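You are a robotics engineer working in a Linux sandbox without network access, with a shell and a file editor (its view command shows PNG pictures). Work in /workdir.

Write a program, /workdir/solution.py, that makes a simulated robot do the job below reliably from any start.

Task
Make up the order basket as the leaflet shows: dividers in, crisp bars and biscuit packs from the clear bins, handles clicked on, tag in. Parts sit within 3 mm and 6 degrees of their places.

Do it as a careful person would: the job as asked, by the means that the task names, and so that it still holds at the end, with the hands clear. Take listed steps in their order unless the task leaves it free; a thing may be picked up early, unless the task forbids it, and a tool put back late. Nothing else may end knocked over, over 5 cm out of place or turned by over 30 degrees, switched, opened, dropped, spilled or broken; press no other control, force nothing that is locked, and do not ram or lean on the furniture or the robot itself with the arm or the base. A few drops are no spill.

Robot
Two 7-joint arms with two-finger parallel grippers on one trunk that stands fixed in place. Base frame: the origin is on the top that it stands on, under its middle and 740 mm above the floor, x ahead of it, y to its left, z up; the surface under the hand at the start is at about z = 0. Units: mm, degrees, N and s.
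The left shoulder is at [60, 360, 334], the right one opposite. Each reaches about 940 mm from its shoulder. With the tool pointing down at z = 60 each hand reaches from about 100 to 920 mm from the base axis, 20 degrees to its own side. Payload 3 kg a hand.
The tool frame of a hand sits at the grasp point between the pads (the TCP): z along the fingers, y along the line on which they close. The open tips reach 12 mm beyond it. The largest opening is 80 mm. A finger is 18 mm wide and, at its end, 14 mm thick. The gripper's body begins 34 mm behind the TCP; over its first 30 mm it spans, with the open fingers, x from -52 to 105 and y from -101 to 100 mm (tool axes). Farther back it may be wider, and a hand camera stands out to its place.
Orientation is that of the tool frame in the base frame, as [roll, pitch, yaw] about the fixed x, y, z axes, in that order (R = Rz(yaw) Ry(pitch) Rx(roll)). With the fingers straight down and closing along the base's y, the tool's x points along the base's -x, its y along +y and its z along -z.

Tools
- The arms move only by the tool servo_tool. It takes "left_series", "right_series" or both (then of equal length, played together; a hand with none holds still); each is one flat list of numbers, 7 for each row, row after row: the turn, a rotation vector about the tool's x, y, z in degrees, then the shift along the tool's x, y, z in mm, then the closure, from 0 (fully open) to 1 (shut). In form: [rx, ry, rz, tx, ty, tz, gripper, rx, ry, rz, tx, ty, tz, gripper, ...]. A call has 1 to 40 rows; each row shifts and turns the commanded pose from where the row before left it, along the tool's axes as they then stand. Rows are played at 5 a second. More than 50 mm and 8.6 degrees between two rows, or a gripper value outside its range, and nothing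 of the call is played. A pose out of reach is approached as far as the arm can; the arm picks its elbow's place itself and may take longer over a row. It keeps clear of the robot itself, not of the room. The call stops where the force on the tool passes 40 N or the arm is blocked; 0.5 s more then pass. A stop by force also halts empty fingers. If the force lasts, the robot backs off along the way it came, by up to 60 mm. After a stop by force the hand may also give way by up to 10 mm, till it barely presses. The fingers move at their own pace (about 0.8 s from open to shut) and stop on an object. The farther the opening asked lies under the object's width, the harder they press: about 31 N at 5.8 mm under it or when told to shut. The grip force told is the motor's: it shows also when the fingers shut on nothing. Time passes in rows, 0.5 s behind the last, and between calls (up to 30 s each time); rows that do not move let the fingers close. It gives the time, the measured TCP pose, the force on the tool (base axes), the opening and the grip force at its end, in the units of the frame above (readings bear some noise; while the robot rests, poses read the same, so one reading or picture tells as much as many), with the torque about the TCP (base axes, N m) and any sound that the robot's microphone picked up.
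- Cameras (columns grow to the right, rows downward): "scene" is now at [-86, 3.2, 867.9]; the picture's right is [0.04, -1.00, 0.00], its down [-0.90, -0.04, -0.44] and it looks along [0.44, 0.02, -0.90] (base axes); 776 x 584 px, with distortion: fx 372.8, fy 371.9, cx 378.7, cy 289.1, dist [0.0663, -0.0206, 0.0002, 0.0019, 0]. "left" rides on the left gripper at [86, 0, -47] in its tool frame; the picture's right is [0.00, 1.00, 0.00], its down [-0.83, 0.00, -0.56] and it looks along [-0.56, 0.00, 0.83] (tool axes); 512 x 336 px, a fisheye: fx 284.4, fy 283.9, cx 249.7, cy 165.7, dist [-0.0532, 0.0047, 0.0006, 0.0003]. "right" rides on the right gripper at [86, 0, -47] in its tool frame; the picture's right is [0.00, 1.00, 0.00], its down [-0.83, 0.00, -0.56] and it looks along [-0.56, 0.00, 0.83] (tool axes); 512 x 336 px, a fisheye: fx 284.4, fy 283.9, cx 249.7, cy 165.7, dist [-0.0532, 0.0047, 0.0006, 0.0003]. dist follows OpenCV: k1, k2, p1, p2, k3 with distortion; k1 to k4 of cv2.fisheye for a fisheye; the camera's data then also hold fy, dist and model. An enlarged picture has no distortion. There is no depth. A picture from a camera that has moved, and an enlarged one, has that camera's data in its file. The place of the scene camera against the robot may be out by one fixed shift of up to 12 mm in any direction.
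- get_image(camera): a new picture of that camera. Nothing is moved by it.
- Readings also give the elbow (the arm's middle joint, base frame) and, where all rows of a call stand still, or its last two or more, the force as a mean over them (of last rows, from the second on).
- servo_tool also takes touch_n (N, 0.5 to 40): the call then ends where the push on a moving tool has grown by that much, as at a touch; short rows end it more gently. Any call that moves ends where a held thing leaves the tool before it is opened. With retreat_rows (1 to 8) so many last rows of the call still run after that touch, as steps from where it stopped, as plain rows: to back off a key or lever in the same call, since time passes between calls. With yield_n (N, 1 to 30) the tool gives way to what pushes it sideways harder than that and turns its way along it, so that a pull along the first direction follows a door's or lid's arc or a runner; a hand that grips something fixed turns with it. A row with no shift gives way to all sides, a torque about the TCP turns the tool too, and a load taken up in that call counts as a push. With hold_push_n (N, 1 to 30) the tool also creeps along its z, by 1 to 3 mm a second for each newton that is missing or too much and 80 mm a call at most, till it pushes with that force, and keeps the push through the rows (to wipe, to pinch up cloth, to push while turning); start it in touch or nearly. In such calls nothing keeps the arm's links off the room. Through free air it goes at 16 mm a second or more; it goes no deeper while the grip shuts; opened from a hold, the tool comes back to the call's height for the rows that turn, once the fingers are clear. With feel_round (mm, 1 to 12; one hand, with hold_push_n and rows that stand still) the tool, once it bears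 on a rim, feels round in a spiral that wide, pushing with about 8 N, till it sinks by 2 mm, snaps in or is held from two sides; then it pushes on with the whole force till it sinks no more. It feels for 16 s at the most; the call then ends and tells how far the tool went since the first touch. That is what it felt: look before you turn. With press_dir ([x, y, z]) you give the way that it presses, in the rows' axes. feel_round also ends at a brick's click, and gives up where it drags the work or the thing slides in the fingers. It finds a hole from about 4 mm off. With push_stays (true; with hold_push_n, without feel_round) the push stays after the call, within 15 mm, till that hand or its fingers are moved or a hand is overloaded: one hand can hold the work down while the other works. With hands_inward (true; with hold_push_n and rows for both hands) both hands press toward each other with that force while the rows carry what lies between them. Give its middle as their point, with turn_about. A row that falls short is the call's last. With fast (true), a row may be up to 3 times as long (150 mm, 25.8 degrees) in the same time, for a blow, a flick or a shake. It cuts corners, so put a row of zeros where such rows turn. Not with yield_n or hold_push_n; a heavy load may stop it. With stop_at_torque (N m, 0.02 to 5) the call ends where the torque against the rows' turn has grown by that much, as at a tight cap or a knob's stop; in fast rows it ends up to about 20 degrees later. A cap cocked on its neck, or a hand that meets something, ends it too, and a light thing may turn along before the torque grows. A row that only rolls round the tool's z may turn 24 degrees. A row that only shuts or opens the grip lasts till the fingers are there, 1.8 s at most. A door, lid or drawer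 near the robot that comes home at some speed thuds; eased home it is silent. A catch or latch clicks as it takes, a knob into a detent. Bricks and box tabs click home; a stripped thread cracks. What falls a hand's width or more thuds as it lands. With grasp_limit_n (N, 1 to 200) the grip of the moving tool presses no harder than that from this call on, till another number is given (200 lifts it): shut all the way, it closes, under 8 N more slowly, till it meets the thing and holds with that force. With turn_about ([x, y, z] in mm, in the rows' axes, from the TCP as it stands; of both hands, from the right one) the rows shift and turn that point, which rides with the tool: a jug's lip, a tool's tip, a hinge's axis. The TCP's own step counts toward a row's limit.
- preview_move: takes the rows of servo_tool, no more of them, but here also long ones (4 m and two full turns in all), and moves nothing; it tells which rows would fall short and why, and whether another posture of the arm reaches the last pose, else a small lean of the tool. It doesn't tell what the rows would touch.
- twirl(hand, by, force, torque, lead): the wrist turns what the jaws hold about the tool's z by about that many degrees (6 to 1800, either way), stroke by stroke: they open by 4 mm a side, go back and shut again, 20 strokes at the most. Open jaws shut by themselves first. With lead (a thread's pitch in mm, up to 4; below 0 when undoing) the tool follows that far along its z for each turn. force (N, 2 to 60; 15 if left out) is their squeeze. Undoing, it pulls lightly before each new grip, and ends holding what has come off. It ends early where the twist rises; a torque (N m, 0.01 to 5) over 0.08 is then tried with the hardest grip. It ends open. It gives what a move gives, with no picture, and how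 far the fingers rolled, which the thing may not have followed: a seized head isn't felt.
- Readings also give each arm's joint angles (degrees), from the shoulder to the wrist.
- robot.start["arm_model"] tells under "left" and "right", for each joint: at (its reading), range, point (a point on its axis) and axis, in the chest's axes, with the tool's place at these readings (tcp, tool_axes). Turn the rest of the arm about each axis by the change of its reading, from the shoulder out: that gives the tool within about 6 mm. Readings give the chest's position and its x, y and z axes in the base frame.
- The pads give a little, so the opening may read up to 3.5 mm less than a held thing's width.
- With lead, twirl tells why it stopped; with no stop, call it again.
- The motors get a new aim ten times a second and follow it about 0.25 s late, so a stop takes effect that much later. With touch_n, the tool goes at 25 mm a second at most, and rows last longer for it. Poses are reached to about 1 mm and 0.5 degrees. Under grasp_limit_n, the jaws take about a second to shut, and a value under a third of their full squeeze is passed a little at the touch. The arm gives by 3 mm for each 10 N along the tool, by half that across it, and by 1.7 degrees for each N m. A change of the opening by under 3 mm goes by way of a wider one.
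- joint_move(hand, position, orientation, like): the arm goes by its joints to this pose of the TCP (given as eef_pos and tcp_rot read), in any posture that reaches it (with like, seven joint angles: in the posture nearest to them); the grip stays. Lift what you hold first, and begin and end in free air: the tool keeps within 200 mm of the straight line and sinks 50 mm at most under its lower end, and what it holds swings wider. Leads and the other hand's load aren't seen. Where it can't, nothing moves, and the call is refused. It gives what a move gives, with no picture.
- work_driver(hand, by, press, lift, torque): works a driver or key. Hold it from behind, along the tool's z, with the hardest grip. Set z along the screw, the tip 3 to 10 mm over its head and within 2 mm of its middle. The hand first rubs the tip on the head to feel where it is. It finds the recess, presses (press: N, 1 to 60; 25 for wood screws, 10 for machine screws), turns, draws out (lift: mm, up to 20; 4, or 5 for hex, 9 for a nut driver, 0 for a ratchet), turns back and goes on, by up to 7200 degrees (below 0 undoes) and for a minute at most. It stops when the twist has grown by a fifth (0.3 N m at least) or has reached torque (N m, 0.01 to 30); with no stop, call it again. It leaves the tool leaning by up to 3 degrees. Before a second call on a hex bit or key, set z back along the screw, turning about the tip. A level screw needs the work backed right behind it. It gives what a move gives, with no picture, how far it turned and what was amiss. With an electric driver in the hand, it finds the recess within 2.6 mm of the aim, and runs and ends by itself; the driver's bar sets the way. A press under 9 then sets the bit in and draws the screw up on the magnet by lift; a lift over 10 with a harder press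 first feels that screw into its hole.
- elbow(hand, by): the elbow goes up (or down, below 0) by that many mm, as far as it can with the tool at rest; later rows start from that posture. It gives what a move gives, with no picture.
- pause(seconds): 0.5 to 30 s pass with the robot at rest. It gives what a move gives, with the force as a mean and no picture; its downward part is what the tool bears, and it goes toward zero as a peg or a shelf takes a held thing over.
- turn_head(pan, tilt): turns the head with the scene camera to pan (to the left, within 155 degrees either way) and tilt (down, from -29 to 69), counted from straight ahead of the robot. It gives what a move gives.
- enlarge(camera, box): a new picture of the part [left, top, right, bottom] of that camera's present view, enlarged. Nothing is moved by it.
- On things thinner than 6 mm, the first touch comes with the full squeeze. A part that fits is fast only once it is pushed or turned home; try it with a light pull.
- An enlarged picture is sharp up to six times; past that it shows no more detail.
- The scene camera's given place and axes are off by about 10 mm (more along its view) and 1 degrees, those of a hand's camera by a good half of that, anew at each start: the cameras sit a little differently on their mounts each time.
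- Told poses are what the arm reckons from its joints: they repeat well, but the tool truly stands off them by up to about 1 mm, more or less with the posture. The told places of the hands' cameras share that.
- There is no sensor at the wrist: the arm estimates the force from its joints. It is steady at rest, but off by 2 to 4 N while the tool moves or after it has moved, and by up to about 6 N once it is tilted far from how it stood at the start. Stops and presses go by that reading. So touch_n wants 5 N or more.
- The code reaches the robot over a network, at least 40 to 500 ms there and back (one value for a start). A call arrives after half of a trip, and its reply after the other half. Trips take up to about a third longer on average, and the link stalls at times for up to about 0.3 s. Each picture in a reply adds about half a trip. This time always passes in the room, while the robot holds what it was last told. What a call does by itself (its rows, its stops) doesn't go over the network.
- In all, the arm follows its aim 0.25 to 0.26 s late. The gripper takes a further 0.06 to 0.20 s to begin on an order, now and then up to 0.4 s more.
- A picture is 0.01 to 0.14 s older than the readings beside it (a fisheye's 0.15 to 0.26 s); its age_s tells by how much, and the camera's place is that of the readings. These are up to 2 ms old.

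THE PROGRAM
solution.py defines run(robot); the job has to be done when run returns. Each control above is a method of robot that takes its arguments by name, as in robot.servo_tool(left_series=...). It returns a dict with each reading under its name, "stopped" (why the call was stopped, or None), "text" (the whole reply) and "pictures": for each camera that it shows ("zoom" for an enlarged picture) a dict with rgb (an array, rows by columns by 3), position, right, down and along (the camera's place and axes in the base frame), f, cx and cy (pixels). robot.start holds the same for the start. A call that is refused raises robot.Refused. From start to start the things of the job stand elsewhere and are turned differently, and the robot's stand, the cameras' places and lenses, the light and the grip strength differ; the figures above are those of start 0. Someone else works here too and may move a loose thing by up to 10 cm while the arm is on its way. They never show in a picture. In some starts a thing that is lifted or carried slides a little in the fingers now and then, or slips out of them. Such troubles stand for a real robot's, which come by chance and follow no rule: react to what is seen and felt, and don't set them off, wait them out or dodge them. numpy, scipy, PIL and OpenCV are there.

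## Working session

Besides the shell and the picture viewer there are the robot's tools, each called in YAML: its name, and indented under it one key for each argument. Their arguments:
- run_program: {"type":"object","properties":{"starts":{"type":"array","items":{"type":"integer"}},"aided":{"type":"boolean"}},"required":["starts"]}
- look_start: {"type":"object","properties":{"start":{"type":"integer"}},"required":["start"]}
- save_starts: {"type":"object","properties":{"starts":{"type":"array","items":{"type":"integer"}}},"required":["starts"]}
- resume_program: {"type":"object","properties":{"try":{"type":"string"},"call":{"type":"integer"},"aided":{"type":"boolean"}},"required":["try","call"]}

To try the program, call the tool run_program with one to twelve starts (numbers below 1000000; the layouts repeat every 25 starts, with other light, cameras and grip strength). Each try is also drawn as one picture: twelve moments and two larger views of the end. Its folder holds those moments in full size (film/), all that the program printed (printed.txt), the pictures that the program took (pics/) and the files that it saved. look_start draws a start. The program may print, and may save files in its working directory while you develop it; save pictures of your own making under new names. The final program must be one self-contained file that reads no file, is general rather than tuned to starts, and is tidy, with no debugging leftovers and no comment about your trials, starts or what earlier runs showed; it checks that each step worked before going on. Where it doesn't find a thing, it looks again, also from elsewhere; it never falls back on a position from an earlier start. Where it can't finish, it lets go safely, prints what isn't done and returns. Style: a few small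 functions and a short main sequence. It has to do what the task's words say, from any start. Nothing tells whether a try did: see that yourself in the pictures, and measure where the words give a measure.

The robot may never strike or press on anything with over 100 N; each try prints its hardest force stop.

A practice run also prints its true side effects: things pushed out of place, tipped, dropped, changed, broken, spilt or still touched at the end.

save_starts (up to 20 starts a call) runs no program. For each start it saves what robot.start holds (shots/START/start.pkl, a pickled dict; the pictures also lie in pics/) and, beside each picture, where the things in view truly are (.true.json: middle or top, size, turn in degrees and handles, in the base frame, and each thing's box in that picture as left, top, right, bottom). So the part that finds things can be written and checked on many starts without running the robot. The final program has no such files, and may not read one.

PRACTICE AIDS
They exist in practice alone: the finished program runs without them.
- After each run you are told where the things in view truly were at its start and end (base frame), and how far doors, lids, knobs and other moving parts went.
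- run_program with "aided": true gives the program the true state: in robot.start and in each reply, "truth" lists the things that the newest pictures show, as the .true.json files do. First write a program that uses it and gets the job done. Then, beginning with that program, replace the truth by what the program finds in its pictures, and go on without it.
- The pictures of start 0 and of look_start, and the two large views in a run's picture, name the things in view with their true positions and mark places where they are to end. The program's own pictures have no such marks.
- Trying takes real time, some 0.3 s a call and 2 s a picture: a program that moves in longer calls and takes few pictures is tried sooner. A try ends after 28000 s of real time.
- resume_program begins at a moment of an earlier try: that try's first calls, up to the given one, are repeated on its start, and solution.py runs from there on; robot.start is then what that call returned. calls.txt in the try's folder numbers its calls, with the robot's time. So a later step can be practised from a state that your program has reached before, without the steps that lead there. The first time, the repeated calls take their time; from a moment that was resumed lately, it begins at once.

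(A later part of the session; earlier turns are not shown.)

```bash
cd /workdir && cat src/5_plan.py
```

```text
# ----------------------------------------------------------------------------------- planning

@dataclass(eq=False)
class Hold:
    """How a part sits in the fingers."""
    grip: np.ndarray            # the tool in the part's frame, before it is pitched
    pitch: float
    width: float
    cost: float

    def tool(self, skew=0.0, roll=0.0):
        return self.grip @ frame(yaw=skew, roll=roll) @ frame(pitch=self.pitch)


@dataclass(eq=False)
class Way:
    """A way of the hand down and up again."""
    low: np.ndarray
    clear: np.ndarray           # straight above low
    top: np.ndarray
    opening: float
    cost: float

    def poses(self):
        return [self.low, (self.low + self.clear) / 2, *np.linspace(self.clear, self.top, 4)]

    def hover(self, arm, blocks):
        """The posture, its cost and the pose at which an arm begins the way; near its shoulder that lies lower."""
        return arm.linkage.posture(self.poses(), blocks, arm.joints, spare=2)

    def shunned_cost(self, shunned):
        """shunned are poses of the tool at which something has failed."""
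        return 3 * sum(gap(self.low, pose) < 15 and norm(turn_between(self.low, pose)) < 12 for pose in shunned)


@dataclass
class Plan:
    arm: Arm
    grasp: tuple                # the thing, its hold, and the flip, skew and roll of the hand at the pick
    way: Way
    cost: float


def holds(kind):
    grips = [(frame(x, 0, z), KINDS[kind].width, cost) for x, z, cost in KINDS[kind].grips]
    if kind in PACKS:
        grips.append((frame(z=23, yaw=90), 73, 2.5))
    return [Hold(grip @ DOWN, pitch, width, cost + abs(pitch) / 15 + (pitch < 0))
            for grip, width, cost in grips for pitch in (0, 15, 30, 45, -15, -30)]


def attitudes(kind):
    """How a part may be held over its place: either way round, a pack also leaning; (turn, pose, cost)."""
    return [(turn, frame(z=15, roll=lean) @ frame(z=-15, yaw=turn), abs(lean) / 5)
            for turn, lean in product((0, 180), (0, 15, -15, 25, -25) if kind in PACKS else (0,))]


def way_up(low, opening, rise, hanging, blocks, margin=2.0):
    """The way straight up by the rise, then back along the tool till what hangs below can travel."""
    clear, shape = raised(low, rise), hand_balls(opening)
    top = clear @ frame(z=max(TRAVEL_HEIGHT + hanging - clear[2, 3], 20) / clear[2, 2])
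    if hand_clearance(low, shape, blocks + FIXED) > margin:
        poses = np.vstack([np.linspace(low, clear, 4), np.linspace(clear, top, 6)[1:]])
        room = hand_clearance(poses, shape, blocks + FIXED).min()
        if room > margin:
            return Way(low, clear, top, opening, max(0, 7 - room) / 3)


def way_to_pick(thing, hold, flip, skew, roll, blocks):
    """The way to set the open fingers round a part; where it is tight, one of them keeps closer to the part."""
    across, best = np.radians(abs(skew)), None
    opening = round(min(FULL_OPENING, hold.width / np.cos(across) + 18 * np.tan(across) + 10 + abs(roll) / 3))
    low = thing.pose @ frame(yaw=flip) @ hold.tool(skew, roll)
    for aside in (0, 2.5, -2.5) if hold.width < 70 and not KINDS[thing.kind].stands else (0,):
        way = (not best or best.cost > 0.8) and way_up(low @ frame(y=aside), opening, 35, hold.grip[2, 3], blocks)
        if way:
            way.cost += abs(aside) / 6
            best = way if not best or way.cost < best.cost else best
    return best


def way_to_put(kind, tool, width, place, attitude, blocks):
    """The way to bring a part as deep into its place as there is room for the tool, given in its frame.

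    Plates and handles go all the way in. The fingers do not fit beside bars and packs, so these are
    let go just above their places, a bar with its far end dipped into its lane.
    """
    opening, near, place = min(FULL_OPENING, width + 8), np.copysign(1, tool[0, 3]), place @ attitude[1]
    stages = product(range(0, 31 if kind == "bar" else 1, 6), range(0, 1 if KINDS[kind].stands else 66, 2))
    stages = sorted((fall + 0.6 * tilt, tilt, fall) for tilt, fall in stages)
    lows = [place @ frame(-near * BAR_FOOT, 0, fall, pitch=-near * tilt) @ frame(near * BAR_FOOT) @ tool
            for _, tilt, fall in stages]
    for index in np.flatnonzero(hand_clearance(lows, hand_balls(opening), blocks) > 2)[:12]:
        (sinking, _, fall), low = stages[index], lows[index]
        foot = place[2, 3] + fall
        way = way_up(low, opening, max(15, SOCKET_TOP + 15 - foot), low[2, 3] - foot, blocks)
        if way:
            way.cost = attitude[2] + sinking / (4 if kind == "bar" else 12) + way.cost * KINDS[kind].stands
            return way


def plan_carry(arms, things, place, obstacles, shunned):
    """The best arm, thing, hold and ways to bring one of these like things to the place, or None.

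    obstacles(thing) gives the blocks of everything else; arms maps each arm to the cost of using it.
    """
    kind, blocks = things[0].kind, {thing: obstacles(thing) for thing in things}
    postures, picks, best = {}, {}, None

    def strain(arm, way, thing):
        if (arm, way) not in postures:
            postures[arm, way] = way.hover(arm, blocks[thing])
        return postures[arm, way][1] if postures[arm, way] else np.inf

    options = []
    for hold, attitude in product(holds(kind), attitudes(kind)):
        put = way_to_put(kind, hold.tool(), hold.width, place, attitude, blocks[things[0]])
        skews = (0, 15, -15, 30, -30) if not KINDS[kind].stands and hold.width < 70 else (0,)
        rolls = (0,) if KINDS[kind].stands else (0, 10, -10, 20, -20)
        flips = attitude[:1] if kind == "tag" else (0, 180)
        cost = put and hold.cost + put.cost + put.shunned_cost(shunned)
        options += [(cost + abs(skew) / 8 + abs(roll) / 4, put, (thing, hold, flip, skew, roll))
                    for thing, flip, skew, roll in product(things, flips, skews, rolls) if put]
    for cost, put, grasp in sorted(options, key=lambda option: option[0]):
        thing, hold = grasp[:2]
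        if best and (cost > best.cost - 0.8 or len(postures) > 300):
            break
        if grasp not in picks:
            picks[grasp] = way_to_pick(*grasp, blocks[thing])
        for arm, total in arms.items() if picks[grasp] else ():
            total += cost + picks[grasp].cost + picks[grasp].shunned_cost(shunned)
            for way in (put, picks[grasp]):
                total += strain(arm, way, thing) if total < (best.cost if best else np.inf) else 0
            if total < (best.cost if best else np.inf):
                best = Plan(arm, grasp, picks[grasp], total)
    return best


def best_way(arms, ways, blocks, shunned):
    """Of ways, each with a tag, the cheapest that an arm can follow: (arm, way, tag)."""
    best, least = None, np.inf
    ways = [(way.cost + way.shunned_cost(shunned), way, tag) for way, tag in ways if way]
    for (cost, way, tag), (arm, arm_cost) in product(sorted(ways, key=lambda entry: entry[0]), arms.items()):
        found = cost + arm_cost < least - (1.5 if len(ways) > 10 else 0) and way.hover(arm, blocks)
        if found and cost + arm_cost + found[1] < least:
            best, least = (arm, way, tag), cost + arm_cost + found[1]
    if not best:
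        raise Trouble("the hand finds no way to the place")
    return best


def freer_place(thing, blocks):
    """A place close by at which the hand has clearly more room round a bar or pack, as a Thing; or None."""
    tools = np.array([frame(yaw=flip) @ hold.tool() for hold, flip in product(holds(thing.kind), (0, 180)) if hold.cost < 2.5])
    hand, blocks = hand_balls(KINDS[thing.kind].width + 10), blocks + FIXED

    def ease(pose):
        return hand_clearance(pose @ tools, hand, blocks).clip(0, 8).mean() - gap(pose, thing.pose) / 40

    best, most = None, ease(thing.pose) + 0.5
    for along, across in product((0, 18, -18, 36, -36), (0, 14, -14, 26, -26)):
        pose = thing.pose @ frame(along, across)
        room = hand_clearance(raised(np.linspace(thing.pose, pose, 6), 8), kind_balls(thing.kind), blocks)
        if room.min() > min(room[0] - 0.5, 4) and room[-1] > 4 and ease(pose) > most:
            best, most = Thing(thing.kind, pose), ease(pose)
    return best


def ways_to_draw(thing, place, blocks):
    """Ways to set the shut fingertips on a bar or pack, each with the tool's pose on the part."""
    top = 2 * KINDS[thing.kind].solids[0][0][2]
    spots = product((0, 17, -17, 34, -34), (0, 4, -4, 8, -8)) if thing.kind == "bar" else product(
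        (0, 8, -8), (0, 7, -7, 14, -14))
    for (along, aside), pitch in product(spots, (0, 10, 20, 30)):
        tools = np.array([frame(along, aside, top, yaw) @ DOWN @ frame(pitch=pitch) @ frame(9 * bool(pitch), 0, -12)
                          for yaw in range(0, 360, 20)])
        for tool, room in zip(tools, hand_clearance(place @ tools, hand_balls(0), blocks)):
            way = room > 1 and way_up(thing.pose @ tool, 0, 25, top, blocks, margin=1)
            if way:
                way.cost += pitch / 15 + abs(along) / 60 + abs(aside) / 8 + max(0, 7 - room) / 5 - gap(way.low, place @ tool) / 3
                yield way, tool
```

```bash
cd /workdir && cat src/6_job.py
```

```text
# ------------------------------------------------------------------------------- what is known

SEARCH = ((0, 0), (0, 0), (2.2, 0), (-2.2, 0), (0, 2), (0, -2), (4.2, 0), (-4.2, 0))
PARTS = ("handle", "bar", "peach", "milk", "tag", "divider")


class Table:
    """The things that have been seen, and which of them are in their places."""

    def __init__(self):
        self.basket, self.leaflet = None, None
        self.loose, self.placed, self.bystanders = [], {}, []

    def things(self):
        return [thing for thing in (self.basket, self.leaflet, *self.loose, *self.placed.values()) if thing]

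    def covers(self, without=None):
        """What may hide a thing from a camera."""
        return FIXED + [b for thing in self.things() if thing is not without and thing.kind not in BINS
                        for b in thing.blocks()]

    def obstacles(self, without=None):
        """The things and the walls; the wall ahead is right behind the leaflet."""
        ahead = carry(self.leaflet.pose, np.array([[-210, 195, 0], [210, 195, 0]]))[:, 0].max() if self.leaflet else 700
        walls = [block(frame(ahead + 500), (500, 3000, 3000)), block(frame(0, 1520), (3000, 500, 3000))]
        return walls + [b for thing in self.things() + self.bystanders if thing is not without for b in thing.blocks()]

    def place(self, step):
        return self.basket.pose @ ORDER[step][1]

    def landing(self, step):
        """Where a part is put: an outer bar keeps a little farther from the rib beside its lane."""
        kind, place = ORDER[step]
        return self.basket.pose @ frame(2 * np.sign(place[0, 3]) * (kind == "bar" and abs(place[0, 3]) > 40)) @ place

    def set_basket(self, pose):
        for thing in self.placed.values():
            thing.pose = pose @ inv(self.basket.pose) @ thing.pose
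        self.basket = Thing("basket", pose)

    def follow_basket(self, view, load=()):
        """Corrects the basket's pose by a view, and tells whether that showed it."""
        covers = FIXED + list(load) + [b for thing in self.placed.values() for b in thing.blocks()]
        seen = sight(view, self.basket, covers, (10, 10, 1, 5, 0.15, 0.15))
        if seen.support < 0.6:
            found = find([view], "basket", covers)
            seen = sight(view, found[0], covers, (10, 10, 1, 5, 0.15, 0.15)) if found else seen
        if seen.support >= 0.6 and seen.shown > 0.2:
            self.set_basket(upright(seen.pose @ frame(z=RIM), 0))
            return True

    def update(self, views, search=False):
        """Corrects the loose parts by the views; with search, or where one is gone, looks for more."""
        for thing in list(self.loose):
            now = weigh(views, thing, self.covers(thing))
            if now.votes > 0.04:
                thing.pose, thing.votes = now.pose, thing.votes + now.votes
            elif now.votes < -0.06:
                self.loose.remove(thing)
                search = True
        for kind in PARTS if search else ():
            found = find(views, kind, self.covers())
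            self.loose += [thing for thing in found if gap(thing.pose, self.basket.pose) < 850]
        for kind in BINS if search else ():
            taken = [thing for thing in self.things() if thing.kind in ("basket", "leaflet", *BINS)]
            found = [] if self.candidates(kind) else find(views, kind, self.covers())
            self.loose += [thing for thing in found if all(gap(thing.pose, other.pose) > 150 for other in taken)][:1]

    def candidates(self, kind):
        """The surest loose parts of a kind, as many as are still needed."""
        needed = KINDS[kind].count - sum(thing.kind == kind for thing in self.placed.values())
        return sorted((thing for thing in self.loose if thing.kind == kind), key=lambda thing: -thing.votes)[:needed]

    def error(self, step):
        """How far a placed part is from its place, and how far it is turned from it."""
        pose, place = self.placed[step].pose, self.place(step)
        return gap(pose, place), norm(turn_between(pose, place))

    def is_off(self, step, slack):
        shift, turn = self.error(step)
        return not KINDS[ORDER[step][0]].stands and (shift > 1.8 + slack or turn > 3.5 + 2 * slack)

    def measure(self, view, step, search=False):
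        """Corrects a placed part's pose by a view, and tells whether that showed it well."""
        thing = self.placed[step]
        covers = self.covers(thing)
        if KINDS[thing.kind].stands:
            seen = sight(view, thing, covers, (2, 2, 2, 2, 1, 1))
            return seen.support > 0.55 and seen.shown > 0.3
        moves = [frame(x) for x in (9, -9, 18, -18)] + [frame(0, 7), frame(0, -7), frame(yaw=15), frame(yaw=-15)]
        for other in find([view], thing.kind, covers) if search else ():
            moves += [inv(thing.pose) @ upright(other.pose, FLOOR)] * bool(gap(other.pose, self.place(step)) < 60)
        seen = sight_near(view, thing, covers, (8, 8, 0.5, 8, 0.3, 0.3), moves)
        if seen:
            thing.pose = seen.pose @ frame(yaw=180 * (norm(turn_between(seen.pose, self.place(step))) > 90))
        return bool(seen)


# ------------------------------------------------------------------------------------ the job

class Job:
    def __init__(self, robot):
        self.arms = [Arm(robot, "right"), Arm(robot, "left")]
        self.workers, self.arm = list(self.arms), None
        self.table = Table()
        self.shunned, self.failed_arms = [], []
        self.done = set()

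    def use(self, arm):
        """Parks the other arm, and gives what this one has to keep clear of."""
        other, self.arm = next(other for other in self.arms if other is not arm), arm
        blocks = self.table.obstacles() + ([] if self.table.leaflet else [floor_at(270)])
        other.park(blocks + arm.blocks())
        return blocks + other.blocks()

    def costs_of(self, arms):
        return {arm: 0.7 * (arm is not self.arm) + self.failed_arms.count(arm) + (arm not in self.workers)
                for arm in arms}

    # -- looking round

    def get_ready(self):
        """Brings the hands up and away from the wall, finds the basket and measures the cameras on it."""
        for arm in self.arms:
            up = raised(arm.pose, max(350 - arm.pose[2, 3], 0))
            arm.go(up, frame(min(550 - up[0, 3], 0)) @ up)
        views = {arm: self.sweep(arm) for arm in self.arms[::-1]}
        found = find(sum(views.values(), []), "basket", FIXED, ROUGHLY) or find(self.comb(), "basket", FIXED, ROUGHLY)
        if not found:
            raise Trouble("the basket is not to be seen")
        self.table.basket = found[0]
        for arm in self.arms:
            views[arm] += self.measure_camera(arm)
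            for view in views[arm]:
                view.correct(arm.camera_fix)
        if not self.workers:
            raise Trouble("no camera could be measured")
        self.take_stock([view for arm in self.workers for view in views[arm]])

    def sweep(self, arm):
        views, blocks = [], self.use(arm)
        for posture in LOOKOUTS if arm.side == "right" else LOOKOUTS[:-1]:
            arm.travel(posture, blocks)
            views.append(arm.look())
        return views

    def comb(self, turn=0):
        """Closer views of the whole table."""
        views, middle = [], self.table.basket.pose[1, 3] if self.table.basket else -200
        for y, x in product(middle + np.arange(-520, 530, 260), (100, 350, 580)):
            arm = min(self.workers, key=lambda arm: abs(arm.linkage.points[0, 1] - y))
            views.append(self.view_of(arm, (x, y, 0), turn, 440))
        return [view for view in views if view]

    def view_of(self, arm, point, turn, distance):
        try:
            return arm.look_at(np.array(point), turn, distance, self.use(arm))
        except Trouble:
            return None

    def measure_camera(self, arm):
        """Calibrates an arm's camera on the basket; an arm that gets no good views of it does no work."""
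        views, basket = [], self.table.basket.pose
        for turn, along in ((0, -100), (-90, 0), (0, 100), (90, 0), (45, 0), (-45, 0)):
            point = (basket @ frame(along, 0, RIM))[:3, 3]
            if norm(basket[:2, 3] - arm.linkage.points[0, :2]) < 700:
                views += filter(None, [self.view_of(arm, point, turn, 360)])
            fix = calibrate(views, basket) if len(views) >= 4 else None
            if fix is not None:
                arm.camera_fix = fix
                return views
        self.workers.remove(arm)
        return []

    def take_stock(self, views):
        table = self.table
        for basket in find(views, "basket", FIXED)[:1]:
            table.set_basket(basket.pose)
        table.leaflet = next(iter(find(views, "leaflet", FIXED + table.basket.blocks())), table.leaflet)
        table.update(views, search=True)
        for kind in {*BYSTANDERS} - {thing.kind for thing in table.bystanders}:
            table.bystanders += [thing for thing in find(views, kind, FIXED) if gap(thing.pose, table.basket.pose) > 520][:1]

    # -- fetching

    def hover(self, arm, way, without=None):
        """Brings an arm to the beginning of a way, and gives that pose."""
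        blocks = self.use(arm)
        found = way.hover(arm, self.table.obstacles(without))
        if not found:
            raise Trouble("the arm finds no posture")
        arm.travel(found[0], blocks, found[2])
        return found[2]

    def plan(self, step, things, obstacles):
        return plan_carry(self.costs_of(self.workers), things, self.table.landing(step), obstacles, self.shunned)

    def choose(self, step, attempt):
        """Plans how to fetch a part for this step; where none is known or in reach, looks round again."""
        table, kind = self.table, ORDER[step][0]
        things = table.candidates(kind)
        plan = things and self.plan(step, things, table.obstacles)
        for thing in [] if KINDS[kind].stands else [plan.grasp[0]] if plan else things:
            freer = freer_place(thing, table.obstacles(thing))
            easier = freer and self.plan(step, [freer], lambda _: table.obstacles(thing))
            if easier and (not plan or easier.cost + 2 < plan.cost):
                self.make_room(easier.arm, thing)
                plan = self.plan(step, things, table.obstacles)
                break
        if not plan:
            self.take_stock(self.comb((0, 60, -60)[attempt % 3]))
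            raise Trouble("no %s was found within reach" % kind)
        return plan

    def make_room(self, arm, thing):
        """Draws a bar or pack away from what it lies too close to."""
        self.confirm(thing, next(self.views_of(thing.pose[:3, 3], (0, 45, -45), arm), None))
        freer = freer_place(thing, self.table.obstacles(thing))
        if freer:
            self.draw(thing, freer.pose)

    def confirm(self, thing, view):
        """Corrects what is known by a view; if that does not show this loose part, looks for it there."""
        votes = thing.votes
        if not view:
            raise Trouble("the %s cannot be looked at" % thing.kind)
        self.table.update([view])
        if thing not in self.table.loose or thing.votes == votes:
            self.table.loose = [other for other in self.table.loose if other is not thing]
            self.table.update([view], search=True)
            raise Trouble("the %s is not where it was" % thing.kind)

    def look_before_pick(self, arm, thing):
        """Upright parts are looked at from the side, since their ends do not show from straight above."""
        above = arm.aim
        if KINDS[thing.kind].stands:
            arm.go(min((above @ frame(y=side) for side in (90, -90)), key=lambda pose: pose[0, 3]))
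        view = arm.look()
        if KINDS[thing.kind].stands:
            arm.go(above)
        self.confirm(thing, view)

    def reach_round(self, arm, way, width):
        """Lowers the open fingers round a part; where one of them is stopped, a little aside."""
        low, clear = way.low, way.clear
        for aside in (frame(), frame(y=3.5), frame(y=-3.5)):
            arm.go(clear @ aside, speed=40)
            if arm.move(low @ aside, speed=25, touch_n=7):
                return
            if arm.pose[2, 3] < low[2, 3] + 10:
                arm.grip(width + 2)
                arm.move(low @ aside, speed=15, touch_n=7)
                return
            arm.go(clear @ aside, speed=40)
        raise Trouble("something is in the way of the fingers")

    def pick(self, plan):
        arm, (thing, hold, flip, skew, roll) = plan.arm, plan.grasp
        self.shunned.append(plan.way.low)
        arm.grip(plan.way.opening)
        above = self.hover(arm, plan.way, thing)
        self.look_before_pick(arm, thing)
        way = way_to_pick(*plan.grasp, self.table.obstacles(thing))
        if not way:
            raise Trouble("there is no room for the hand")
        arm.go(way.clear)
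        self.reach_round(arm, way, hold.width)
        arm.grip(0, grasp_limit_n=200 if KINDS[thing.kind].stands else 12)
        slack = abs(roll) / 4
        if not max(hold.width - 4, 1.5) < arm.opening < hold.width + 2.5 + slack:
            arm.grip(way.opening)
            raise Trouble("the fingers missed the %s" % thing.kind)
        self.shunned.pop()
        self.table.loose.remove(thing)
        askew = np.clip((arm.opening - hold.width + 0.3) / (slack + 0.01), 0, 1)
        arm.held, arm.hold, arm.way_back, arm.failed_puts = thing, hold, way, 0
        deeper = way.low[2, 3] - arm.pose[2, 3]
        arm.in_hand = inv(raised(frame(yaw=flip) @ hold.tool(roll=askew * roll), -deeper))
        arm.go(raised(arm.aim, 35), speed=60)
        arm.go(above)

    def put_back(self, arm):
        """Sets the held part down where it was taken from."""
        way = arm.way_back
        above = self.hover(arm, way)
        arm.go(way.clear, speed=80)
        arm.move(raised(way.low, -2), speed=12, touch_n=9)
        self.table.loose.append(arm.held)
        self.let_go(arm, way, above)

    def let_go(self, arm, way, above):
        arm.held = None
        arm.grip(way.opening)
        arm.go(raised(arm.aim, way.clear[2, 3] - way.low[2, 3]), speed=60)
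        arm.go(above)

    # -- putting in

    def line_up(self, arm, step, attitude):
        """The way to put the held part, by a fresh look at it and at the basket."""
        view, kind = arm.look(), arm.held.kind
        seen = sight(view, Thing(kind, view.tool @ arm.in_hand), [], (4, 0.6, 2, 1, 2, 0.6))
        if seen.support > 0.6 and not KINDS[kind].stands:
            arm.in_hand = inv(view.tool) @ seen.pose
        before = self.table.place(step)
        self.table.follow_basket(view, Thing(kind, arm.aim @ arm.in_hand).blocks())
        if gap(before, self.table.place(step)) > 15:
            raise Trouble("the basket has been moved")
        way = self.way_in(arm, step, attitude)
        if not way:
            raise Trouble("there is no room for the hand")
        return way

    def way_in(self, arm, step, attitude):
        table = self.table
        return way_to_put(arm.held.kind, inv(arm.in_hand), arm.hold.width, table.landing(step), attitude, table.obstacles())

    def put(self, arm, step):
        kind, table = arm.held.kind, self.table
        arm.failed_puts += 1
        ways = [(self.way_in(arm, step, one), one) for one in attitudes(kind)[:1 if kind == "tag" else None]]
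        _, way, attitude = best_way({arm: 0}, ways, table.obstacles(), self.shunned)
        self.shunned.append(way.low)
        above = self.hover(arm, way)
        way = self.line_up(arm, step, attitude)
        arm.go(way.clear)
        for along, across in SEARCH if KINDS[kind].stands else SEARCH[:1]:
            way = self.line_up(arm, step, attitude) if KINDS[kind].stands else way
            if self.lower(arm, way.low, along, across):
                self.shunned.pop()
                table.placed[step] = Thing(kind, table.place(step))
                return self.let_go(arm, way, above)
            arm.go(raised(arm.pose, way.clear[2, 3] - arm.pose[2, 3]), way.clear, speed=40)
        raise Trouble("the %s does not go in" % kind)

    def lower(self, arm, low, along, across):
        """Lowers the held part to its place, a little aside of it; False if it stops on the way."""
        kind = arm.held.kind
        end = np.sign(arm.in_hand[0, 0]) * KINDS[kind].solids[0][1][0]

        def tool(out, height, tilt=0.0):
            """The tool's pose for the part's lower corner on the camera's side."""
            corner = frame(end + np.sign(end) * out, across, height, pitch=np.sign(end) * tilt)
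            return low @ arm.in_hand @ corner @ frame(-end) @ inv(arm.in_hand)

        if not KINDS[kind].stands:
            if not arm.move(low, speed=25, touch_n=7):
                arm.move(raised(arm.pose, 2))
            return arm.pose[2, 3] < low[2, 3] + 12
        if kind == "divider":
            depth = RIM - FLOOR
            arm.go(tool(-6, depth + 3, 6), speed=50)
            if arm.move(tool(2.5, depth - 5.5, 6), tool(2.5, depth - 8), speed=12, touch_n=7):
                arm.move(tool(2, -6), speed=20, touch_n=8)
            return arm.pose[2, 3] < low[2, 3] + 15
        depth, clicks = SOCKET_TOP - RIM, arm.clicks
        if arm.move(tool(along, depth + 4), speed=25, touch_n=7):
            arm.move(tool(along, -4), speed=8, touch_n=7)
        for force in (16, 28) if kind == "handle" and arm.pose[2, 3] < low[2, 3] + depth - 4 else ():
            arm.move(raised(arm.aim, -12), speed=10, touch_n=force)
            if arm.clicks > clicks:
                return True
        return arm.clicks > clicks or arm.pose[2, 3] < low[2, 3] + depth / 2

    # -- checking

    def views_of(self, point, turns, arm=None):
        arm = arm or (self.arm if self.arm in self.workers else self.workers[0])
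        return filter(None, (self.view_of(arm, point, turn, 310) for turn in turns))

    def locate(self, step):
        """Measures a placed part, from where the hand is or from other sides. One that lies elsewhere is loose again."""
        table, kind, views = self.table, ORDER[step][0], []
        at_once = [self.arm.look()] if self.arm in self.workers else []
        for view in chain(at_once, self.views_of(table.place(step)[:3, 3], (0, 90, -90, 45, -45))):
            views.append(view)
            if table.follow_basket(view) and table.measure(view, step, search=len(views) > 1):
                return
        unseen, needed = table.placed.pop(step), len(table.candidates(kind))
        table.update(views, search=True)
        if len(table.candidates(kind)) <= needed:
            table.placed[step] = unseen
        raise Trouble("the %s is not in its place" % kind)

    def draw(self, thing, place):
        """Draws a bar or pack to a place, with the shut fingertips on its top; gives the pose it began at."""
        blocks = self.table.obstacles(thing)
        arm, way, tool = best_way(self.costs_of(self.arms), ways_to_draw(thing, place, blocks), blocks, self.shunned)
        self.shunned.append(way.low)
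        arm.grip(0, grasp_limit_n=200)
        above = self.hover(arm, way, thing)
        arm.go(way.clear)
        arm.move(raised(way.low, -6), speed=15, touch_n=6)
        lag = (place - thing.pose)[:2, 3] * 0.8 / max(gap(place, thing.pose), 2)
        goal = frame(*lag, arm.pose[2, 3] - 1.5 - (place @ tool)[2, 3]) @ place @ tool
        arm.move(raised(arm.pose, -1.5), goal, speed=10, touch_n=18)
        thing.pose = place
        arm.move(raised(arm.pose, 25), speed=50)
        arm.move(above)
        return self.shunned.pop()

    def settle(self, step):
        """Checks a part, and draws a bar or pack that lies askew to its place."""
        before, drawn_at = np.inf, None
        for attempt in range(5):
            self.locate(step)
            if not self.table.is_off(step, 0.4 + attempt / 6):
                return
            error = np.dot(self.table.error(step), (1, 0.5))
            if error > 0.6 * before:
                self.shunned.append(drawn_at)
            before, drawn_at = error, self.draw(self.table.placed[step], self.table.place(step))
        raise Trouble("the %s stays askew" % ORDER[step][0])

    def inspect(self, steps):
        """Measures bars or packs that lie together from two sides, and gives those that are off."""
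        table, offsets = self.table, {step: [] for step in steps}
        middle = np.mean([table.place(step)[:3, 3] for step in steps], axis=0)
        for view in self.views_of(middle + [0, 0, 30], (90, -90, 0, 45, -45)):
            for step in steps if table.follow_basket(view) else ():
                if table.measure(view, step):
                    offset = inv(table.place(step)) @ table.placed[step].pose
                    offsets[step].append([*offset[:2, 3], 0, heading(offset)])
            if min(map(len, offsets.values())) >= 2:
                break
        for step in filter(offsets.get, steps):
            table.placed[step].pose = table.place(step) @ frame(*np.median(offsets[step], axis=0))
        return offsets

    # -- steps and troubles

    def recover(self, trouble, step):
        """Brings the working hand up; it keeps what it still holds."""
        print("Step %d: %s" % (step + 1, trouble))
        arm = self.arm
        self.failed_arms.append(arm)
        if arm.held and arm.opening < max(arm.hold.width - 6, 1.5):
            if norm((arm.pose - self.table.place(step))[:2, 3]) < 70:
                self.table.placed[step] = Thing(arm.held.kind, self.table.place(step))
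            else:
                self.table.loose.append(arm.held)
            arm.held = None
        arm.move(raised(arm.pose, max(TRAVEL_HEIGHT + 80 * bool(arm.held) + 25 - arm.pose[2, 3], 1)), speed=100)

    def complete(self, step):
        """Does a step, with fresh tries after troubles; tells whether its part is in the basket."""
        self.failed_arms, unsettled = [], 0
        for attempt in range(10):
            try:
                if self.arm.held and self.arm.failed_puts >= 2:
                    self.put_back(self.arm)
                if step not in self.table.placed:
                    if not self.arm.held:
                        self.pick(self.choose(step, attempt))
                    self.put(self.arm, step)
                self.settle(step)
                self.done.add(step)
                break
            except Trouble as trouble:
                self.recover(trouble, step)
                unsettled += step in self.table.placed
                if unsettled >= 3:
                    break
        return step in self.table.placed

    def refine(self, steps):
        """Draws those of these bars or packs that a closer inspection finds off their places."""
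        for attempt in range(4):
            seen = [step for step, offsets in self.inspect(steps).items() if offsets]
            off = [step for step in seen if self.table.is_off(step, attempt / 5)]
            self.done = (self.done | {*seen}) - {step for step in off if self.table.is_off(step, 1.2)}
            if not off or attempt == 3:
                return
            for step in off:
                try:
                    self.draw(self.table.placed[step], self.table.place(step))
                except Trouble as trouble:
                    self.recover(trouble, step)

    def make_up(self):
        for kind, steps in groupby(range(len(ORDER)), key=lambda step: ORDER[step][0]):
            steps = list(steps)
            if not all(self.complete(step) for step in steps):
                return
            if not KINDS[kind].stands:
                self.refine(steps)

    def leave(self):
        """Sets down what is still held and takes the hands away."""
        if self.arm.held:
            self.put_back(self.arm)
        self.arm.park(self.use(self.arm))


def run(robot):
    job = Job(robot)
    try:
        job.get_ready()
        job.make_up()
        job.leave()
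    except Trouble as trouble:
        print("Stopped:", trouble)
    left = [kind for step, (kind, _) in enumerate(ORDER) if step not in job.done]
    print("Not done: " + ", ".join(left) if left else "The basket is made up.")
```

```bash
cd /workdir && cat tr.sh devsrc/trace.py devsrc/spy.py | head -120; ls runs | tail -12; cat runs/028_start321/printed.txt
```

```text
# usage: tr.sh run start [grep pattern]
cut -c1-200 /workdir/runs/$1_start$2/trace.txt | sed 's/the force on the tool changed by as much as was asked.*/TOUCH/; s/measured/meas/; s/vs truth/~/; s/lined: held/held/; s/basket/b/; s/, /,/g; s/ 0\.0 y/ y/g; s/ t0)/)/g' | grep -v "TOUCH'}$" | grep -E "${3:-.}"


# development tracing
def _truth(kind):
    return [(true_thing(t),t) for t in (SPY.truth or []) if true_thing(t) and true_thing(t).kind==kind]
def _err(kind,pose):
    h=max(m[2]+k[2] for m,k in KINDS[kind].solids)/2 if kind!='leaflet' else 0
    c=carry(pose,np.array([[0,0,h]]))[0]; T=_truth(kind)
    if not T: return 'no truth'
    th,t=min(T,key=lambda a:norm(np.subtract(a[1]['centre'],c)))
    tc=np.array(t['centre']) if kind!='leaflet' else th.pose[:3,3]
    e=pose[:3,:3].T@(c-tc)
    return '(%.1f %.1f %.1f y%.1f t%d)'%(*e,(heading(pose)-heading(th.pose)+90)%180-90,t['tilt'])
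def _wrap(cls,name,before=None,after=None):
    f=getattr(cls,name)
    def g(self,*a,**k):
        if before: before(self,*a,**k)
        r=f(self,*a,**k)
        if after: after(self,r,*a,**k)
        return r
    setattr(cls,name,g)
JOB=[None]
def _look(arm):
    import sys
    fr=sys._getframe(2); names=[]
    while fr and len(names)<3:
        if fr.f_code.co_name not in('g','<dictcomp>'): names.append(fr.f_code.co_name)
        fr=fr.f_back
    t=JOB[0].table; SPY.tag='<'.join(names)
    SPY.extra=dict(things=[(x.kind,x.pose.copy()) for x in t.things()],placed={k:v.pose.copy() for k,v in t.placed.items()},held=(arm.held.kind,arm.in_hand.copy()) if arm.held else None,aim=arm.aim.copy(),fix=arm.camera_fix.copy())
_wrap(Arm,'look',_look)
_wrap(Job,'__init__',after=lambda s,r,robot:JOB.__setitem__(0,s))
def _stock(s,r,views):
    say('stock',[a.side for a in s.workers],' '.join('%s(%.0f,%.0f)%.2f'%(t.kind[:3]+'B'*(t.kind in BINS),*t.pose[:2,3],t.votes) for t in s.table.bystanders+s.table.things()))
_wrap(Job,'take_stock',after=_stock)
_wrap(Job,'measure_camera',after=lambda s,r,arm:say('camera',arm.side,len(r),arm.camera_fix[:3,3]))
_wrap(Job,'pick',lambda s,p:say('PICK',p.grasp[0].kind,p.grasp[0].pose[:2,3],p.arm.side,'cost',float(p.cost),p.grasp[1].grip[[0,2],3],p.grasp[1].pitch,p.grasp[1].width,p.grasp[2:]),lambda s,r,p:say('  picked',p.arm.opening))
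_wrap(Job,'look_before_pick',after=lambda s,r,arm,t:say('  seen',_err(t.kind,t.pose)))
_sight=sight; LAST={}
def sight(view,thing,*a,**k):
    r=_sight(view,thing,*a,**k); LAST[thing.kind]='%.2f/%.2f/%.2f'%(r.shown,r.support,r.firmness); return r
_sn=sight_near
def sight_near(view,thing,*a,**k):
    r=_sn(view,thing,*a,**k)
    if r: LAST[thing.kind]='%.2f/%.2f/%.2f'%(r.shown,r.support,r.firmness)
    return r
def _lined(s,r,arm,step,turn):
    d=frame(yaw=0)@arm.hold.tool()@arm.in_hand
    say('  lined: held',LAST.get(arm.held.kind),_err(arm.held.kind,arm.aim@arm.in_hand),'slid',d[:3,3],'pitch %.1f'%np.degrees(np.arcsin(-d[2,0])),'basket',LAST.get('basket'),_err('basket',s.table.basket.pose),'fall %.0f tilt %.0f cam %s'%((r.low@arm.in_hand)[2,3]-s.table.place(step)[2,3],np.degrees(np.arccos(min(1,(r.low@arm.in_hand)[2,2]))),'%d/%d'%(turn[0]+turn[2],np.sign(-arm.hold.grip[0,3]))))
_wrap(Job,'line_up',after=_lined)
_wrap(Job,'lower',after=lambda s,r,arm,low,a,b:KINDS[arm.held.kind].stands and say('  lowered',r,(a,b),arm.pose[:3,3]-low[:3,3],arm.force))
def _meas(s,r,view,step,search=False):
    s=JOB[0]; t=s.table.placed[step]; e=inv(s.table.place(step))@t.pose
    say('  measured',t.kind,r,LAST.get(t.kind),e[:3,3],'yaw %.1f'%heading(e),'vs truth',_err(t.kind,t.pose),'basket',LAST.get('basket'),_err('basket',s.table.basket.pose))
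_wrap(Table,'measure',after=_meas)
def _drawn(s,low,*a):
    e=inv(s.table.basket.pose)@low; say('  drawn',s.arm.side[0],e[:2,3].round(),'yaw %.0f lean %.0f'%(heading(e),np.degrees(np.arccos(min(1,-e[2,2])))),'dz %.1f'%(s.arm.touch[2,3]-low[2,3]))
_wrap(Job,'draw',after=_drawn)
def _moved(s,r,*a,**k):
    if k.get('touch_n')==6: s.touch=s.pose
_wrap(Arm,'move',after=_moved)

def _rel(step):
    T=JOB[0].table; kind=ORDER[step][0]; B=_truth('basket'); P=_truth(kind)
    if not B or not P: return ''
    b=B[0][0].pose
    if norm(turn_between(b,T.basket.pose))>90: b=b@frame(yaw=180)
    pl=b@ORDER[step][1]; th=min(P,key=lambda a:gap(a[0].pose,pl))[0]; e=inv(pl)@th.pose
    return 'true(%.1f %.1f y%.0f)'%(*e[:2,3],(heading(e)+90)%180-90)
def _insp(s,r,steps):
    for k,v in r.items(): say('  inspected',k,np.array(v)[:,[0,1,3]] if v else None,_rel(k))
_wrap(Job,'inspect',after=_insp)
_wrap(Job,'put_back',lambda s,arm:say('PUT BACK'))
_wrap(Job,'hover',after=lambda s,r,arm,way,*a:gap(r,way.top)>5 and say('  low hover',r[2,3],arm.joints.round()))

_wrap(Job,'make_room',lambda s,arm,t:say('ROOM',t.kind,t.pose[:2,3],arm.side),lambda s,r,arm,t:say('  room',t.pose[:2,3]))
def _bins(s,r,thing,view):
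    T=[t for t in (SPY.truth or []) if ' bin' in t['name']]
    for b in s.table.loose:
        if b.kind in BINS and gap(b.pose,thing.pose)<220: say('  bin',b.pose[:2,3],heading(b.pose),[(t['centre'][:2],t['yaw']) for t in T if b.kind in t['name']])
_wrap(Job,'confirm',after=_bins)


import sys as _sys, io as _io, pickle as _pk, time as _time, traceback as _tb
class Spy:
    """development wrapper: counts calls, keeps truth and picture metadata"""
    def __init__(s, robot):
        s.r=robot; s.start=robot.start; s.Refused=robot.Refused; s.n=0; s.log=[]; s.truth=robot.start.get('truth'); s.tag=''; s.read=robot.start; s.extra={}
    def __getattr__(s,name):
        f=getattr(s.r,name)
        def call(**kw):
            s.n+=1
            try: r=f(**kw)
            except s.Refused as e:
                print('   REFUSED',name,{k:np.round(v,1).tolist() if isinstance(v,list) and len(v)<8 else '' for k,v in kw.items()},'from',s.read.get(kw.get('hand','')+'_joint angles'),str(e)[:200]); raise
            if 'hold_push_n' in kw and not getattr(s,'told',0): s.told=1; open('push.txt','w').write(r['text'])
            if 'clock' in r: s.read=r
            if r.get('pictures'):
                s.truth=r.get('truth')
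                for c,p in r['pictures'].items():
                    s.log.append(dict(n=s.n,name=c,cam=kw.get('camera'),tag=s.tag,pic={k:v for k,v in p.items() if k!='rgb'},truth=s.truth,read={k:v for k,v in s.read.items() if k not in('pictures','text','truth','arm_model')},extra=dict(s.extra)))
            odd={k:(v.split('; the comm')[0].replace('the force on the tool changed by as much as was asked','TOUCH') if isinstance(v,str) else v) for k,v in r.items() if not k.startswith(('left_','right_','chest','head','left joints allow','right joints allow','stops so far')) and k not in('text','pictures','truth','clock') and not k.startswith('stopped in') and v}
            if odd: print('   [%d %s t=%.0f] %s'%(s.n,name,s.read['clock'],str(odd)[:260]))
            return r
        return call
    def save(s): _pk.dump(s.log,open('log.pkl','wb'))
def say(*a):
    print('[%d t=%.0f]'%(SPY.n,SPY.read['clock']),*[np.round(x,1).tolist() if isinstance(x,(np.ndarray,float)) else x for x in a])
_run=run
def run(robot):
    global SPY
    SPY=Spy(robot); _out=_sys.stdout; _sys.stdout=_buf=_io.StringIO()
    try: _run(SPY)
    except Exception: _tb.print_exc(); print(_tb.format_exc())
    finally:
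        SPY.save(); say('end; cpu',_time.process_time()); _sys.stdout=_out
        open('trace.txt','w').write(_buf.getvalue()); print('\n'.join(l[:150] for l in _buf.getvalue().splitlines() if l.startswith(('Step','Stopped','Not done','The basket','Trace','  File')) or 'Error' in l)[-700:])
027_start220
027_start221
027_start222
027_start223
028_start302
028_start305
028_start306
028_start310
028_start314
028_start315
028_start319
028_start321
Step 10: no peach was found within reach
Not done: milk
```

```bash
cd /workdir && sh tr.sh 028 321 | cut -c1-220 | awk '/milk/{f=1} f' | head -70
```

```text
[248 t=530] PICK milk [186.9,-897.4] right cost 8.1 [0.0,30.0] 15 47 (0,0,0)
[253 t=543]   bin [322.0,-854.6] -83.3 [([320.0,-854.0],-84.0)]
[253 t=543]   seen (0.4 -0.3 2.0 y0.6)
[259 t=554]   picked 47.4
[264 t=562]   held 1.00/0.90/0.85 (0.8 -0.0 -0.1 y0.0) slid [-0.4,-0.1,-2.7] pitch 1.4 b 0.38/0.70/0.42 (0.2 0.6 y0.1) fall 46 tilt 0 cam 0/0
[270 t=570]   meas milk True 0.88/0.67/0.65 [-17.6,-1.3,0.1] yaw 4.4 ~ (-13.5 0.5 0.1 y0.6) b 0.45/0.72/0.58 (0.3 0.5 y0.2)
[278 t=588]   drawn r [-137.0,31.0] yaw -16 lean 10 dz 0.1
[279 t=588]   meas milk True 1.00/0.57/0.55 [9.4,1.1,0.1] yaw 0.7 ~ (0.2 0.1 0.1 y0.8) b 0.39/0.68/0.55 (-0.2 1.0 y0.1)
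[287 t=604]   drawn r [-115.0,28.0] yaw -79 lean 10 dz 0.1
[288 t=604]   meas milk True 1.00/0.67/0.63 [-2.1,0.7,0.2] yaw 0.8 ~ (0.8 0.0 0.2 y1.9) b 0.61/0.74/0.60 (0.9 0.9 y0.1)
[288 t=604] PICK milk [168.6,-670.3] right cost 10.5 [0.0,23.0] 30 73 (0,0,0)
[293 t=618]   seen (-0.3 -0.9 2.0 y1.3)
[299 t=630]   picked 72.9
[302 t=634]   held 0.70/0.78/0.68 (-0.4 1.0 1.8 y-0.1) slid [0.1,1.7,0.2] pitch 0.1 b 0.67/0.78/0.68 (0.9 0.6 y0.0) fall 58 tilt 0 cam 180/0
[308 t=642]   meas milk True 1.00/0.60/0.59 [0.2,0.4,0.2] yaw -2.4 ~ (0.9 -1.0 0.2 y-2.3) b 0.83/0.76/0.68 (1.1 0.2 y0.1)
[312 t=647]   meas milk True 1.00/0.70/0.68 [-2.5,0.5,0.4] yaw -0.5 ~ (0.4 -0.0 0.4 y0.5) b 0.65/0.83/0.60 (0.9 0.7 y-0.0)
[312 t=647]   meas milk True 1.00/0.62/0.56 [0.6,0.7,0.4] yaw -1.6 ~ (1.0 0.1 0.4 y-1.7) b 0.65/0.83/0.60 (0.9 0.7 y-0.0)
[316 t=654]   meas milk True 1.00/0.57/0.54 [-2.9,0.6,0.5] yaw 2.1 ~ (0.0 -0.6 0.5 y3.3) b 0.66/0.80/0.62 (1.0 0.5 y0.2)
[316 t=654]   meas milk True 1.00/0.64/0.58 [0.2,0.7,0.5] yaw -1.4 ~ (0.8 -0.6 0.5 y-1.2) b 0.66/0.80/0.62 (1.0 0.5 y0.2)
[316 t=654]   inspected 6 [[-2.5,0.5,-0.5],[-2.9,0.6,2.1]] true(-2.0 1.3 y-1)
[316 t=654]   inspected 7 [[0.6,0.7,-1.6],[0.2,0.7,-1.4]] true(0.5 1.4 y0)
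[326 t=676]   drawn r [-122.0,32.0] yaw -19 lean 10 dz 0.1
[329 t=679]   meas milk True 0.90/0.65/0.57 [-12.7,3.1,0.1] yaw 0.2 ~ (-13.0 1.3 0.1 y2.4) b 0.64/0.82/0.61 (1.7 0.9 y0.1)
[329 t=679]   meas milk True 1.00/0.62/0.61 [0.4,0.4,0.1] yaw 0.0 ~ (1.7 -0.4 0.1 y0.1) b 0.64/0.82/0.61 (1.7 0.9 y0.1)
[333 t=686]   meas milk True 1.00/0.53/0.51 [1.6,1.6,0.2] yaw -1.4 ~ (-0.4 -0.8 0.2 y0.6) b 0.53/0.78/0.58 (-0.1 0.2 y0.0)
[333 t=686]   meas milk True 1.00/0.60/0.54 [0.2,0.5,0.3] yaw -2.5 ~ (-0.3 -0.9 0.3 y-2.4) b 0.53/0.78/0.58 (-0.1 0.2 y0.0)
[333 t=686]   inspected 6 [[-12.7,3.1,0.2],[1.6,1.6,-1.4]] true(1.9 2.6 y-2)
[333 t=686]   inspected 7 [[0.4,0.4,0.0],[0.2,0.5,-2.5]] true(0.5 1.4 y0)
[341 t=703]   drawn r [-130.0,30.0] yaw -81 lean 10 dz 0.1
[346 t=711]   meas milk True 0.89/0.64/0.54 [5.7,1.4,0.1] yaw 0.4 ~ (0.1 0.1 0.1 y2.6) b 0.64/0.80/0.61 (0.6 0.9 y0.2)
[346 t=711]   meas milk True 1.00/0.70/0.64 [0.3,0.3,0.2] yaw -0.1 ~ (0.5 -0.6 0.2 y0.1) b 0.64/0.80/0.61 (0.6 0.9 y0.2)
[350 t=718]   meas milk True 1.00/0.46/0.42 [5.7,1.7,0.2] yaw 2.1 ~ (0.3 0.9 0.2 y4.3) b 0.52/0.78/0.57 (0.7 1.5 y0.3)
[350 t=718]   meas milk True 1.00/0.58/0.53 [-0.0,0.4,0.3] yaw -3.4 ~ (0.3 -0.1 0.3 y-3.2) b 0.52/0.78/0.57 (0.7 1.5 y0.3)
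[350 t=718]   inspected 6 [[5.7,1.4,0.4],[5.7,1.7,2.1]] true(6.0 1.8 y-2)
[350 t=718]   inspected 7 [[0.3,0.3,-0.1],[-0.0,0.4,-3.4]] true(0.5 1.4 y0)
[358 t=734]   drawn r [-119.0,29.0] yaw -79 lean 10 dz 0.2
[362 t=741]   meas milk True 0.89/0.56/0.48 [-14.3,-0.3,0.1] yaw 1.0 ~ (-14.1 1.1 0.1 y4.1) b 0.64/0.81/0.61 (1.2 0.7 y0.0)
[362 t=741]   meas milk True 1.00/0.64/0.62 [0.7,0.6,0.1] yaw -2.0 ~ (1.5 -0.1 0.1 y-1.9) b 0.64/0.81/0.61 (1.2 0.7 y0.0)
[366 t=748]   meas milk True 1.00/0.52/0.51 [0.4,-1.2,0.2] yaw -1.6 ~ (-0.1 -0.1 0.2 y1.7) b 0.53/0.78/0.57 (0.7 1.2 y0.3)
[366 t=748]   meas milk True 1.00/0.58/0.57 [0.2,0.8,0.2] yaw -3.3 ~ (0.5 -0.0 0.2 y-3.0) b 0.53/0.78/0.57 (0.7 1.2 y0.3)
[366 t=748]   inspected 6 [[-14.3,-0.3,1.0],[0.4,-1.2,-1.6]] true(1.1 -0.5 y-3)
[366 t=748]   inspected 7 [[0.7,0.6,-2.0],[0.2,0.8,-3.3]] true(0.5 1.4 y0)
[366 t=748] PICK peach [371.3,-891.3] right cost 5.3 [0.0,30.0] 0 47 (0,0,0)
[370 t=758]   bin [317.0,-856.3] -83.5 [([320.0,-854.0],-84.0)]
[370 t=758]   seen (2.1 0.7 -2.0 y0.7)
[376 t=768]   picked 47.4
[379 t=772]   held 1.00/0.80/0.66 (1.2 -0.7 -1.1 y-0.2) slid [-1.4,0.1,2.0] pitch 1.3 b 0.45/0.94/0.88 (0.5 0.8 y-0.2) fall 50 tilt 0 cam 0/0
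[385 t=780]   meas peach True 0.90/0.78/0.64 [0.7,2.1,0.2] yaw -1.9 ~ (0.1 -0.2 0.2 y1.1) b 0.88/0.82/0.81 (0.6 0.4 y-0.0)
[431 t=843] stock ['right'] boa(473,188)0.27 pos(261,99)0.38 bas(323,-483)0.00 lea(577,-496)0.36 han(422,-108)3.26 han(504,-876)2.65 tag(502,-489)1.87 barB(187,-124)3.92 pacB(320,-858)1.97 pea(348,-98
Step 10: no peach was found within reach
[432 t=874] PICK peach [348.4,-989.4] right cost 7.8 [0.0,30.0] 15 47 (180,0,0)
[439 t=891]   bin [317.6,-856.3] -83.4 [([320.0,-854.0],-84.0)]
[439 t=891]   seen (-0.0 -0.8 2.0 y0.6)
[445 t=901]   picked 47.4
[449 t=908]   held 1.00/0.87/0.85 (-0.6 -0.3 -0.1 y0.1) slid [-0.4,-0.0,-2.1] pitch -1.4 b 0.40/0.94/0.93 (0.4 0.0 y-0.0) fall 46 tilt 0 cam 0/0
[455 t=916]   meas peach True 1.00/0.79/0.75 [5.0,-1.5,0.2] yaw 0.5 ~ (0.0 -0.2 0.2 y0.6) b 0.46/0.95/0.91 (0.0 -0.1 y0.1)
[463 t=933]   drawn r [131.0,-36.0] yaw 0 lean 0 dz 0.1
[464 t=933]   meas peach True 0.90/0.89/0.79 [-0.6,0.1,0.4] yaw -0.9 ~ (-0.3 -0.2 0.4 y0.2) b 0.74/0.87/0.81 (0.2 0.1 y0.0)
[467 t=938]   meas peach True 1.00/0.72/0.71 [1.4,1.9,0.4] yaw -2.6 ~ (0.8 -0.6 0.4 y0.6) b 0.64/0.82/0.81 (0.7 -0.2 y0.2)
[467 t=938]   meas peach True 1.00/0.83/0.75 [0.5,-0.0,0.7] yaw -0.5 ~ (1.4 -0.4 0.7 y0.6) b 0.64/0.82/0.81 (0.7 -0.2 y0.2)
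[470 t=944]   meas peach True 1.00/0.76/0.75 [0.3,2.0,0.6] yaw -3.8 ~ (-0.4 -0.4 0.6 y-0.7) b 0.77/0.91/0.87 (0.6 0.2 y0.1)
[470 t=944]   meas peach True 1.00/0.65/0.64 [-1.0,1.3,0.8] yaw -0.6 ~ (-0.3 1.1 0.8 y0.5) b 0.77/0.91/0.87 (0.6 0.2 y0.1)
[470 t=944]   inspected 8 [[1.4,1.9,-2.6],[0.3,2.0,-3.8]] true(1.3 2.7 y-3)
[470 t=944]   inspected 9 [[0.5,-0.0,-0.5],[-1.0,1.3,-0.6]] true(-0.1 0.5 y-1)
[478 t=964]   drawn r [119.0,36.0] yaw -3 lean 0 dz 0.3
[481 t=968]   meas peach True 1.00/0.75/0.73 [1.4,-1.6,0.2] yaw 0.3 ~ (2.0 -0.4 0.2 y0.5) b 0.64/0.81/0.81 (1.2 -0.6 y0.2)
[481 t=968]   meas peach True 1.00/0.83/0.76 [0.7,0.1,0.3] yaw -1.1 ~ (2.1 -0.6 0.3 y0.1) b 0.64/0.81/0.81 (1.2 -0.6 y0.2)
[484 t=974]   meas peach True 1.00/0.74/0.70 [0.1,-1.1,0.4] yaw -1.7 ~ (0.6 0.0 0.4 y-1.5) b 0.76/0.91/0.87 (1.1 -0.5 y0.2)
[484 t=974]   meas peach True 1.00/0.62/0.60 [-0.9,0.9,0.4] yaw -1.5 ~ (0.3 0.2 0.4 y-0.4) b 0.76/0.91/0.87 (1.1 -0.5 y0.2)
[484 t=974]   inspected 8 [[1.4,-1.6,0.3],[0.1,-1.1,-1.7]] true(0.5 -1.3 y0)
```

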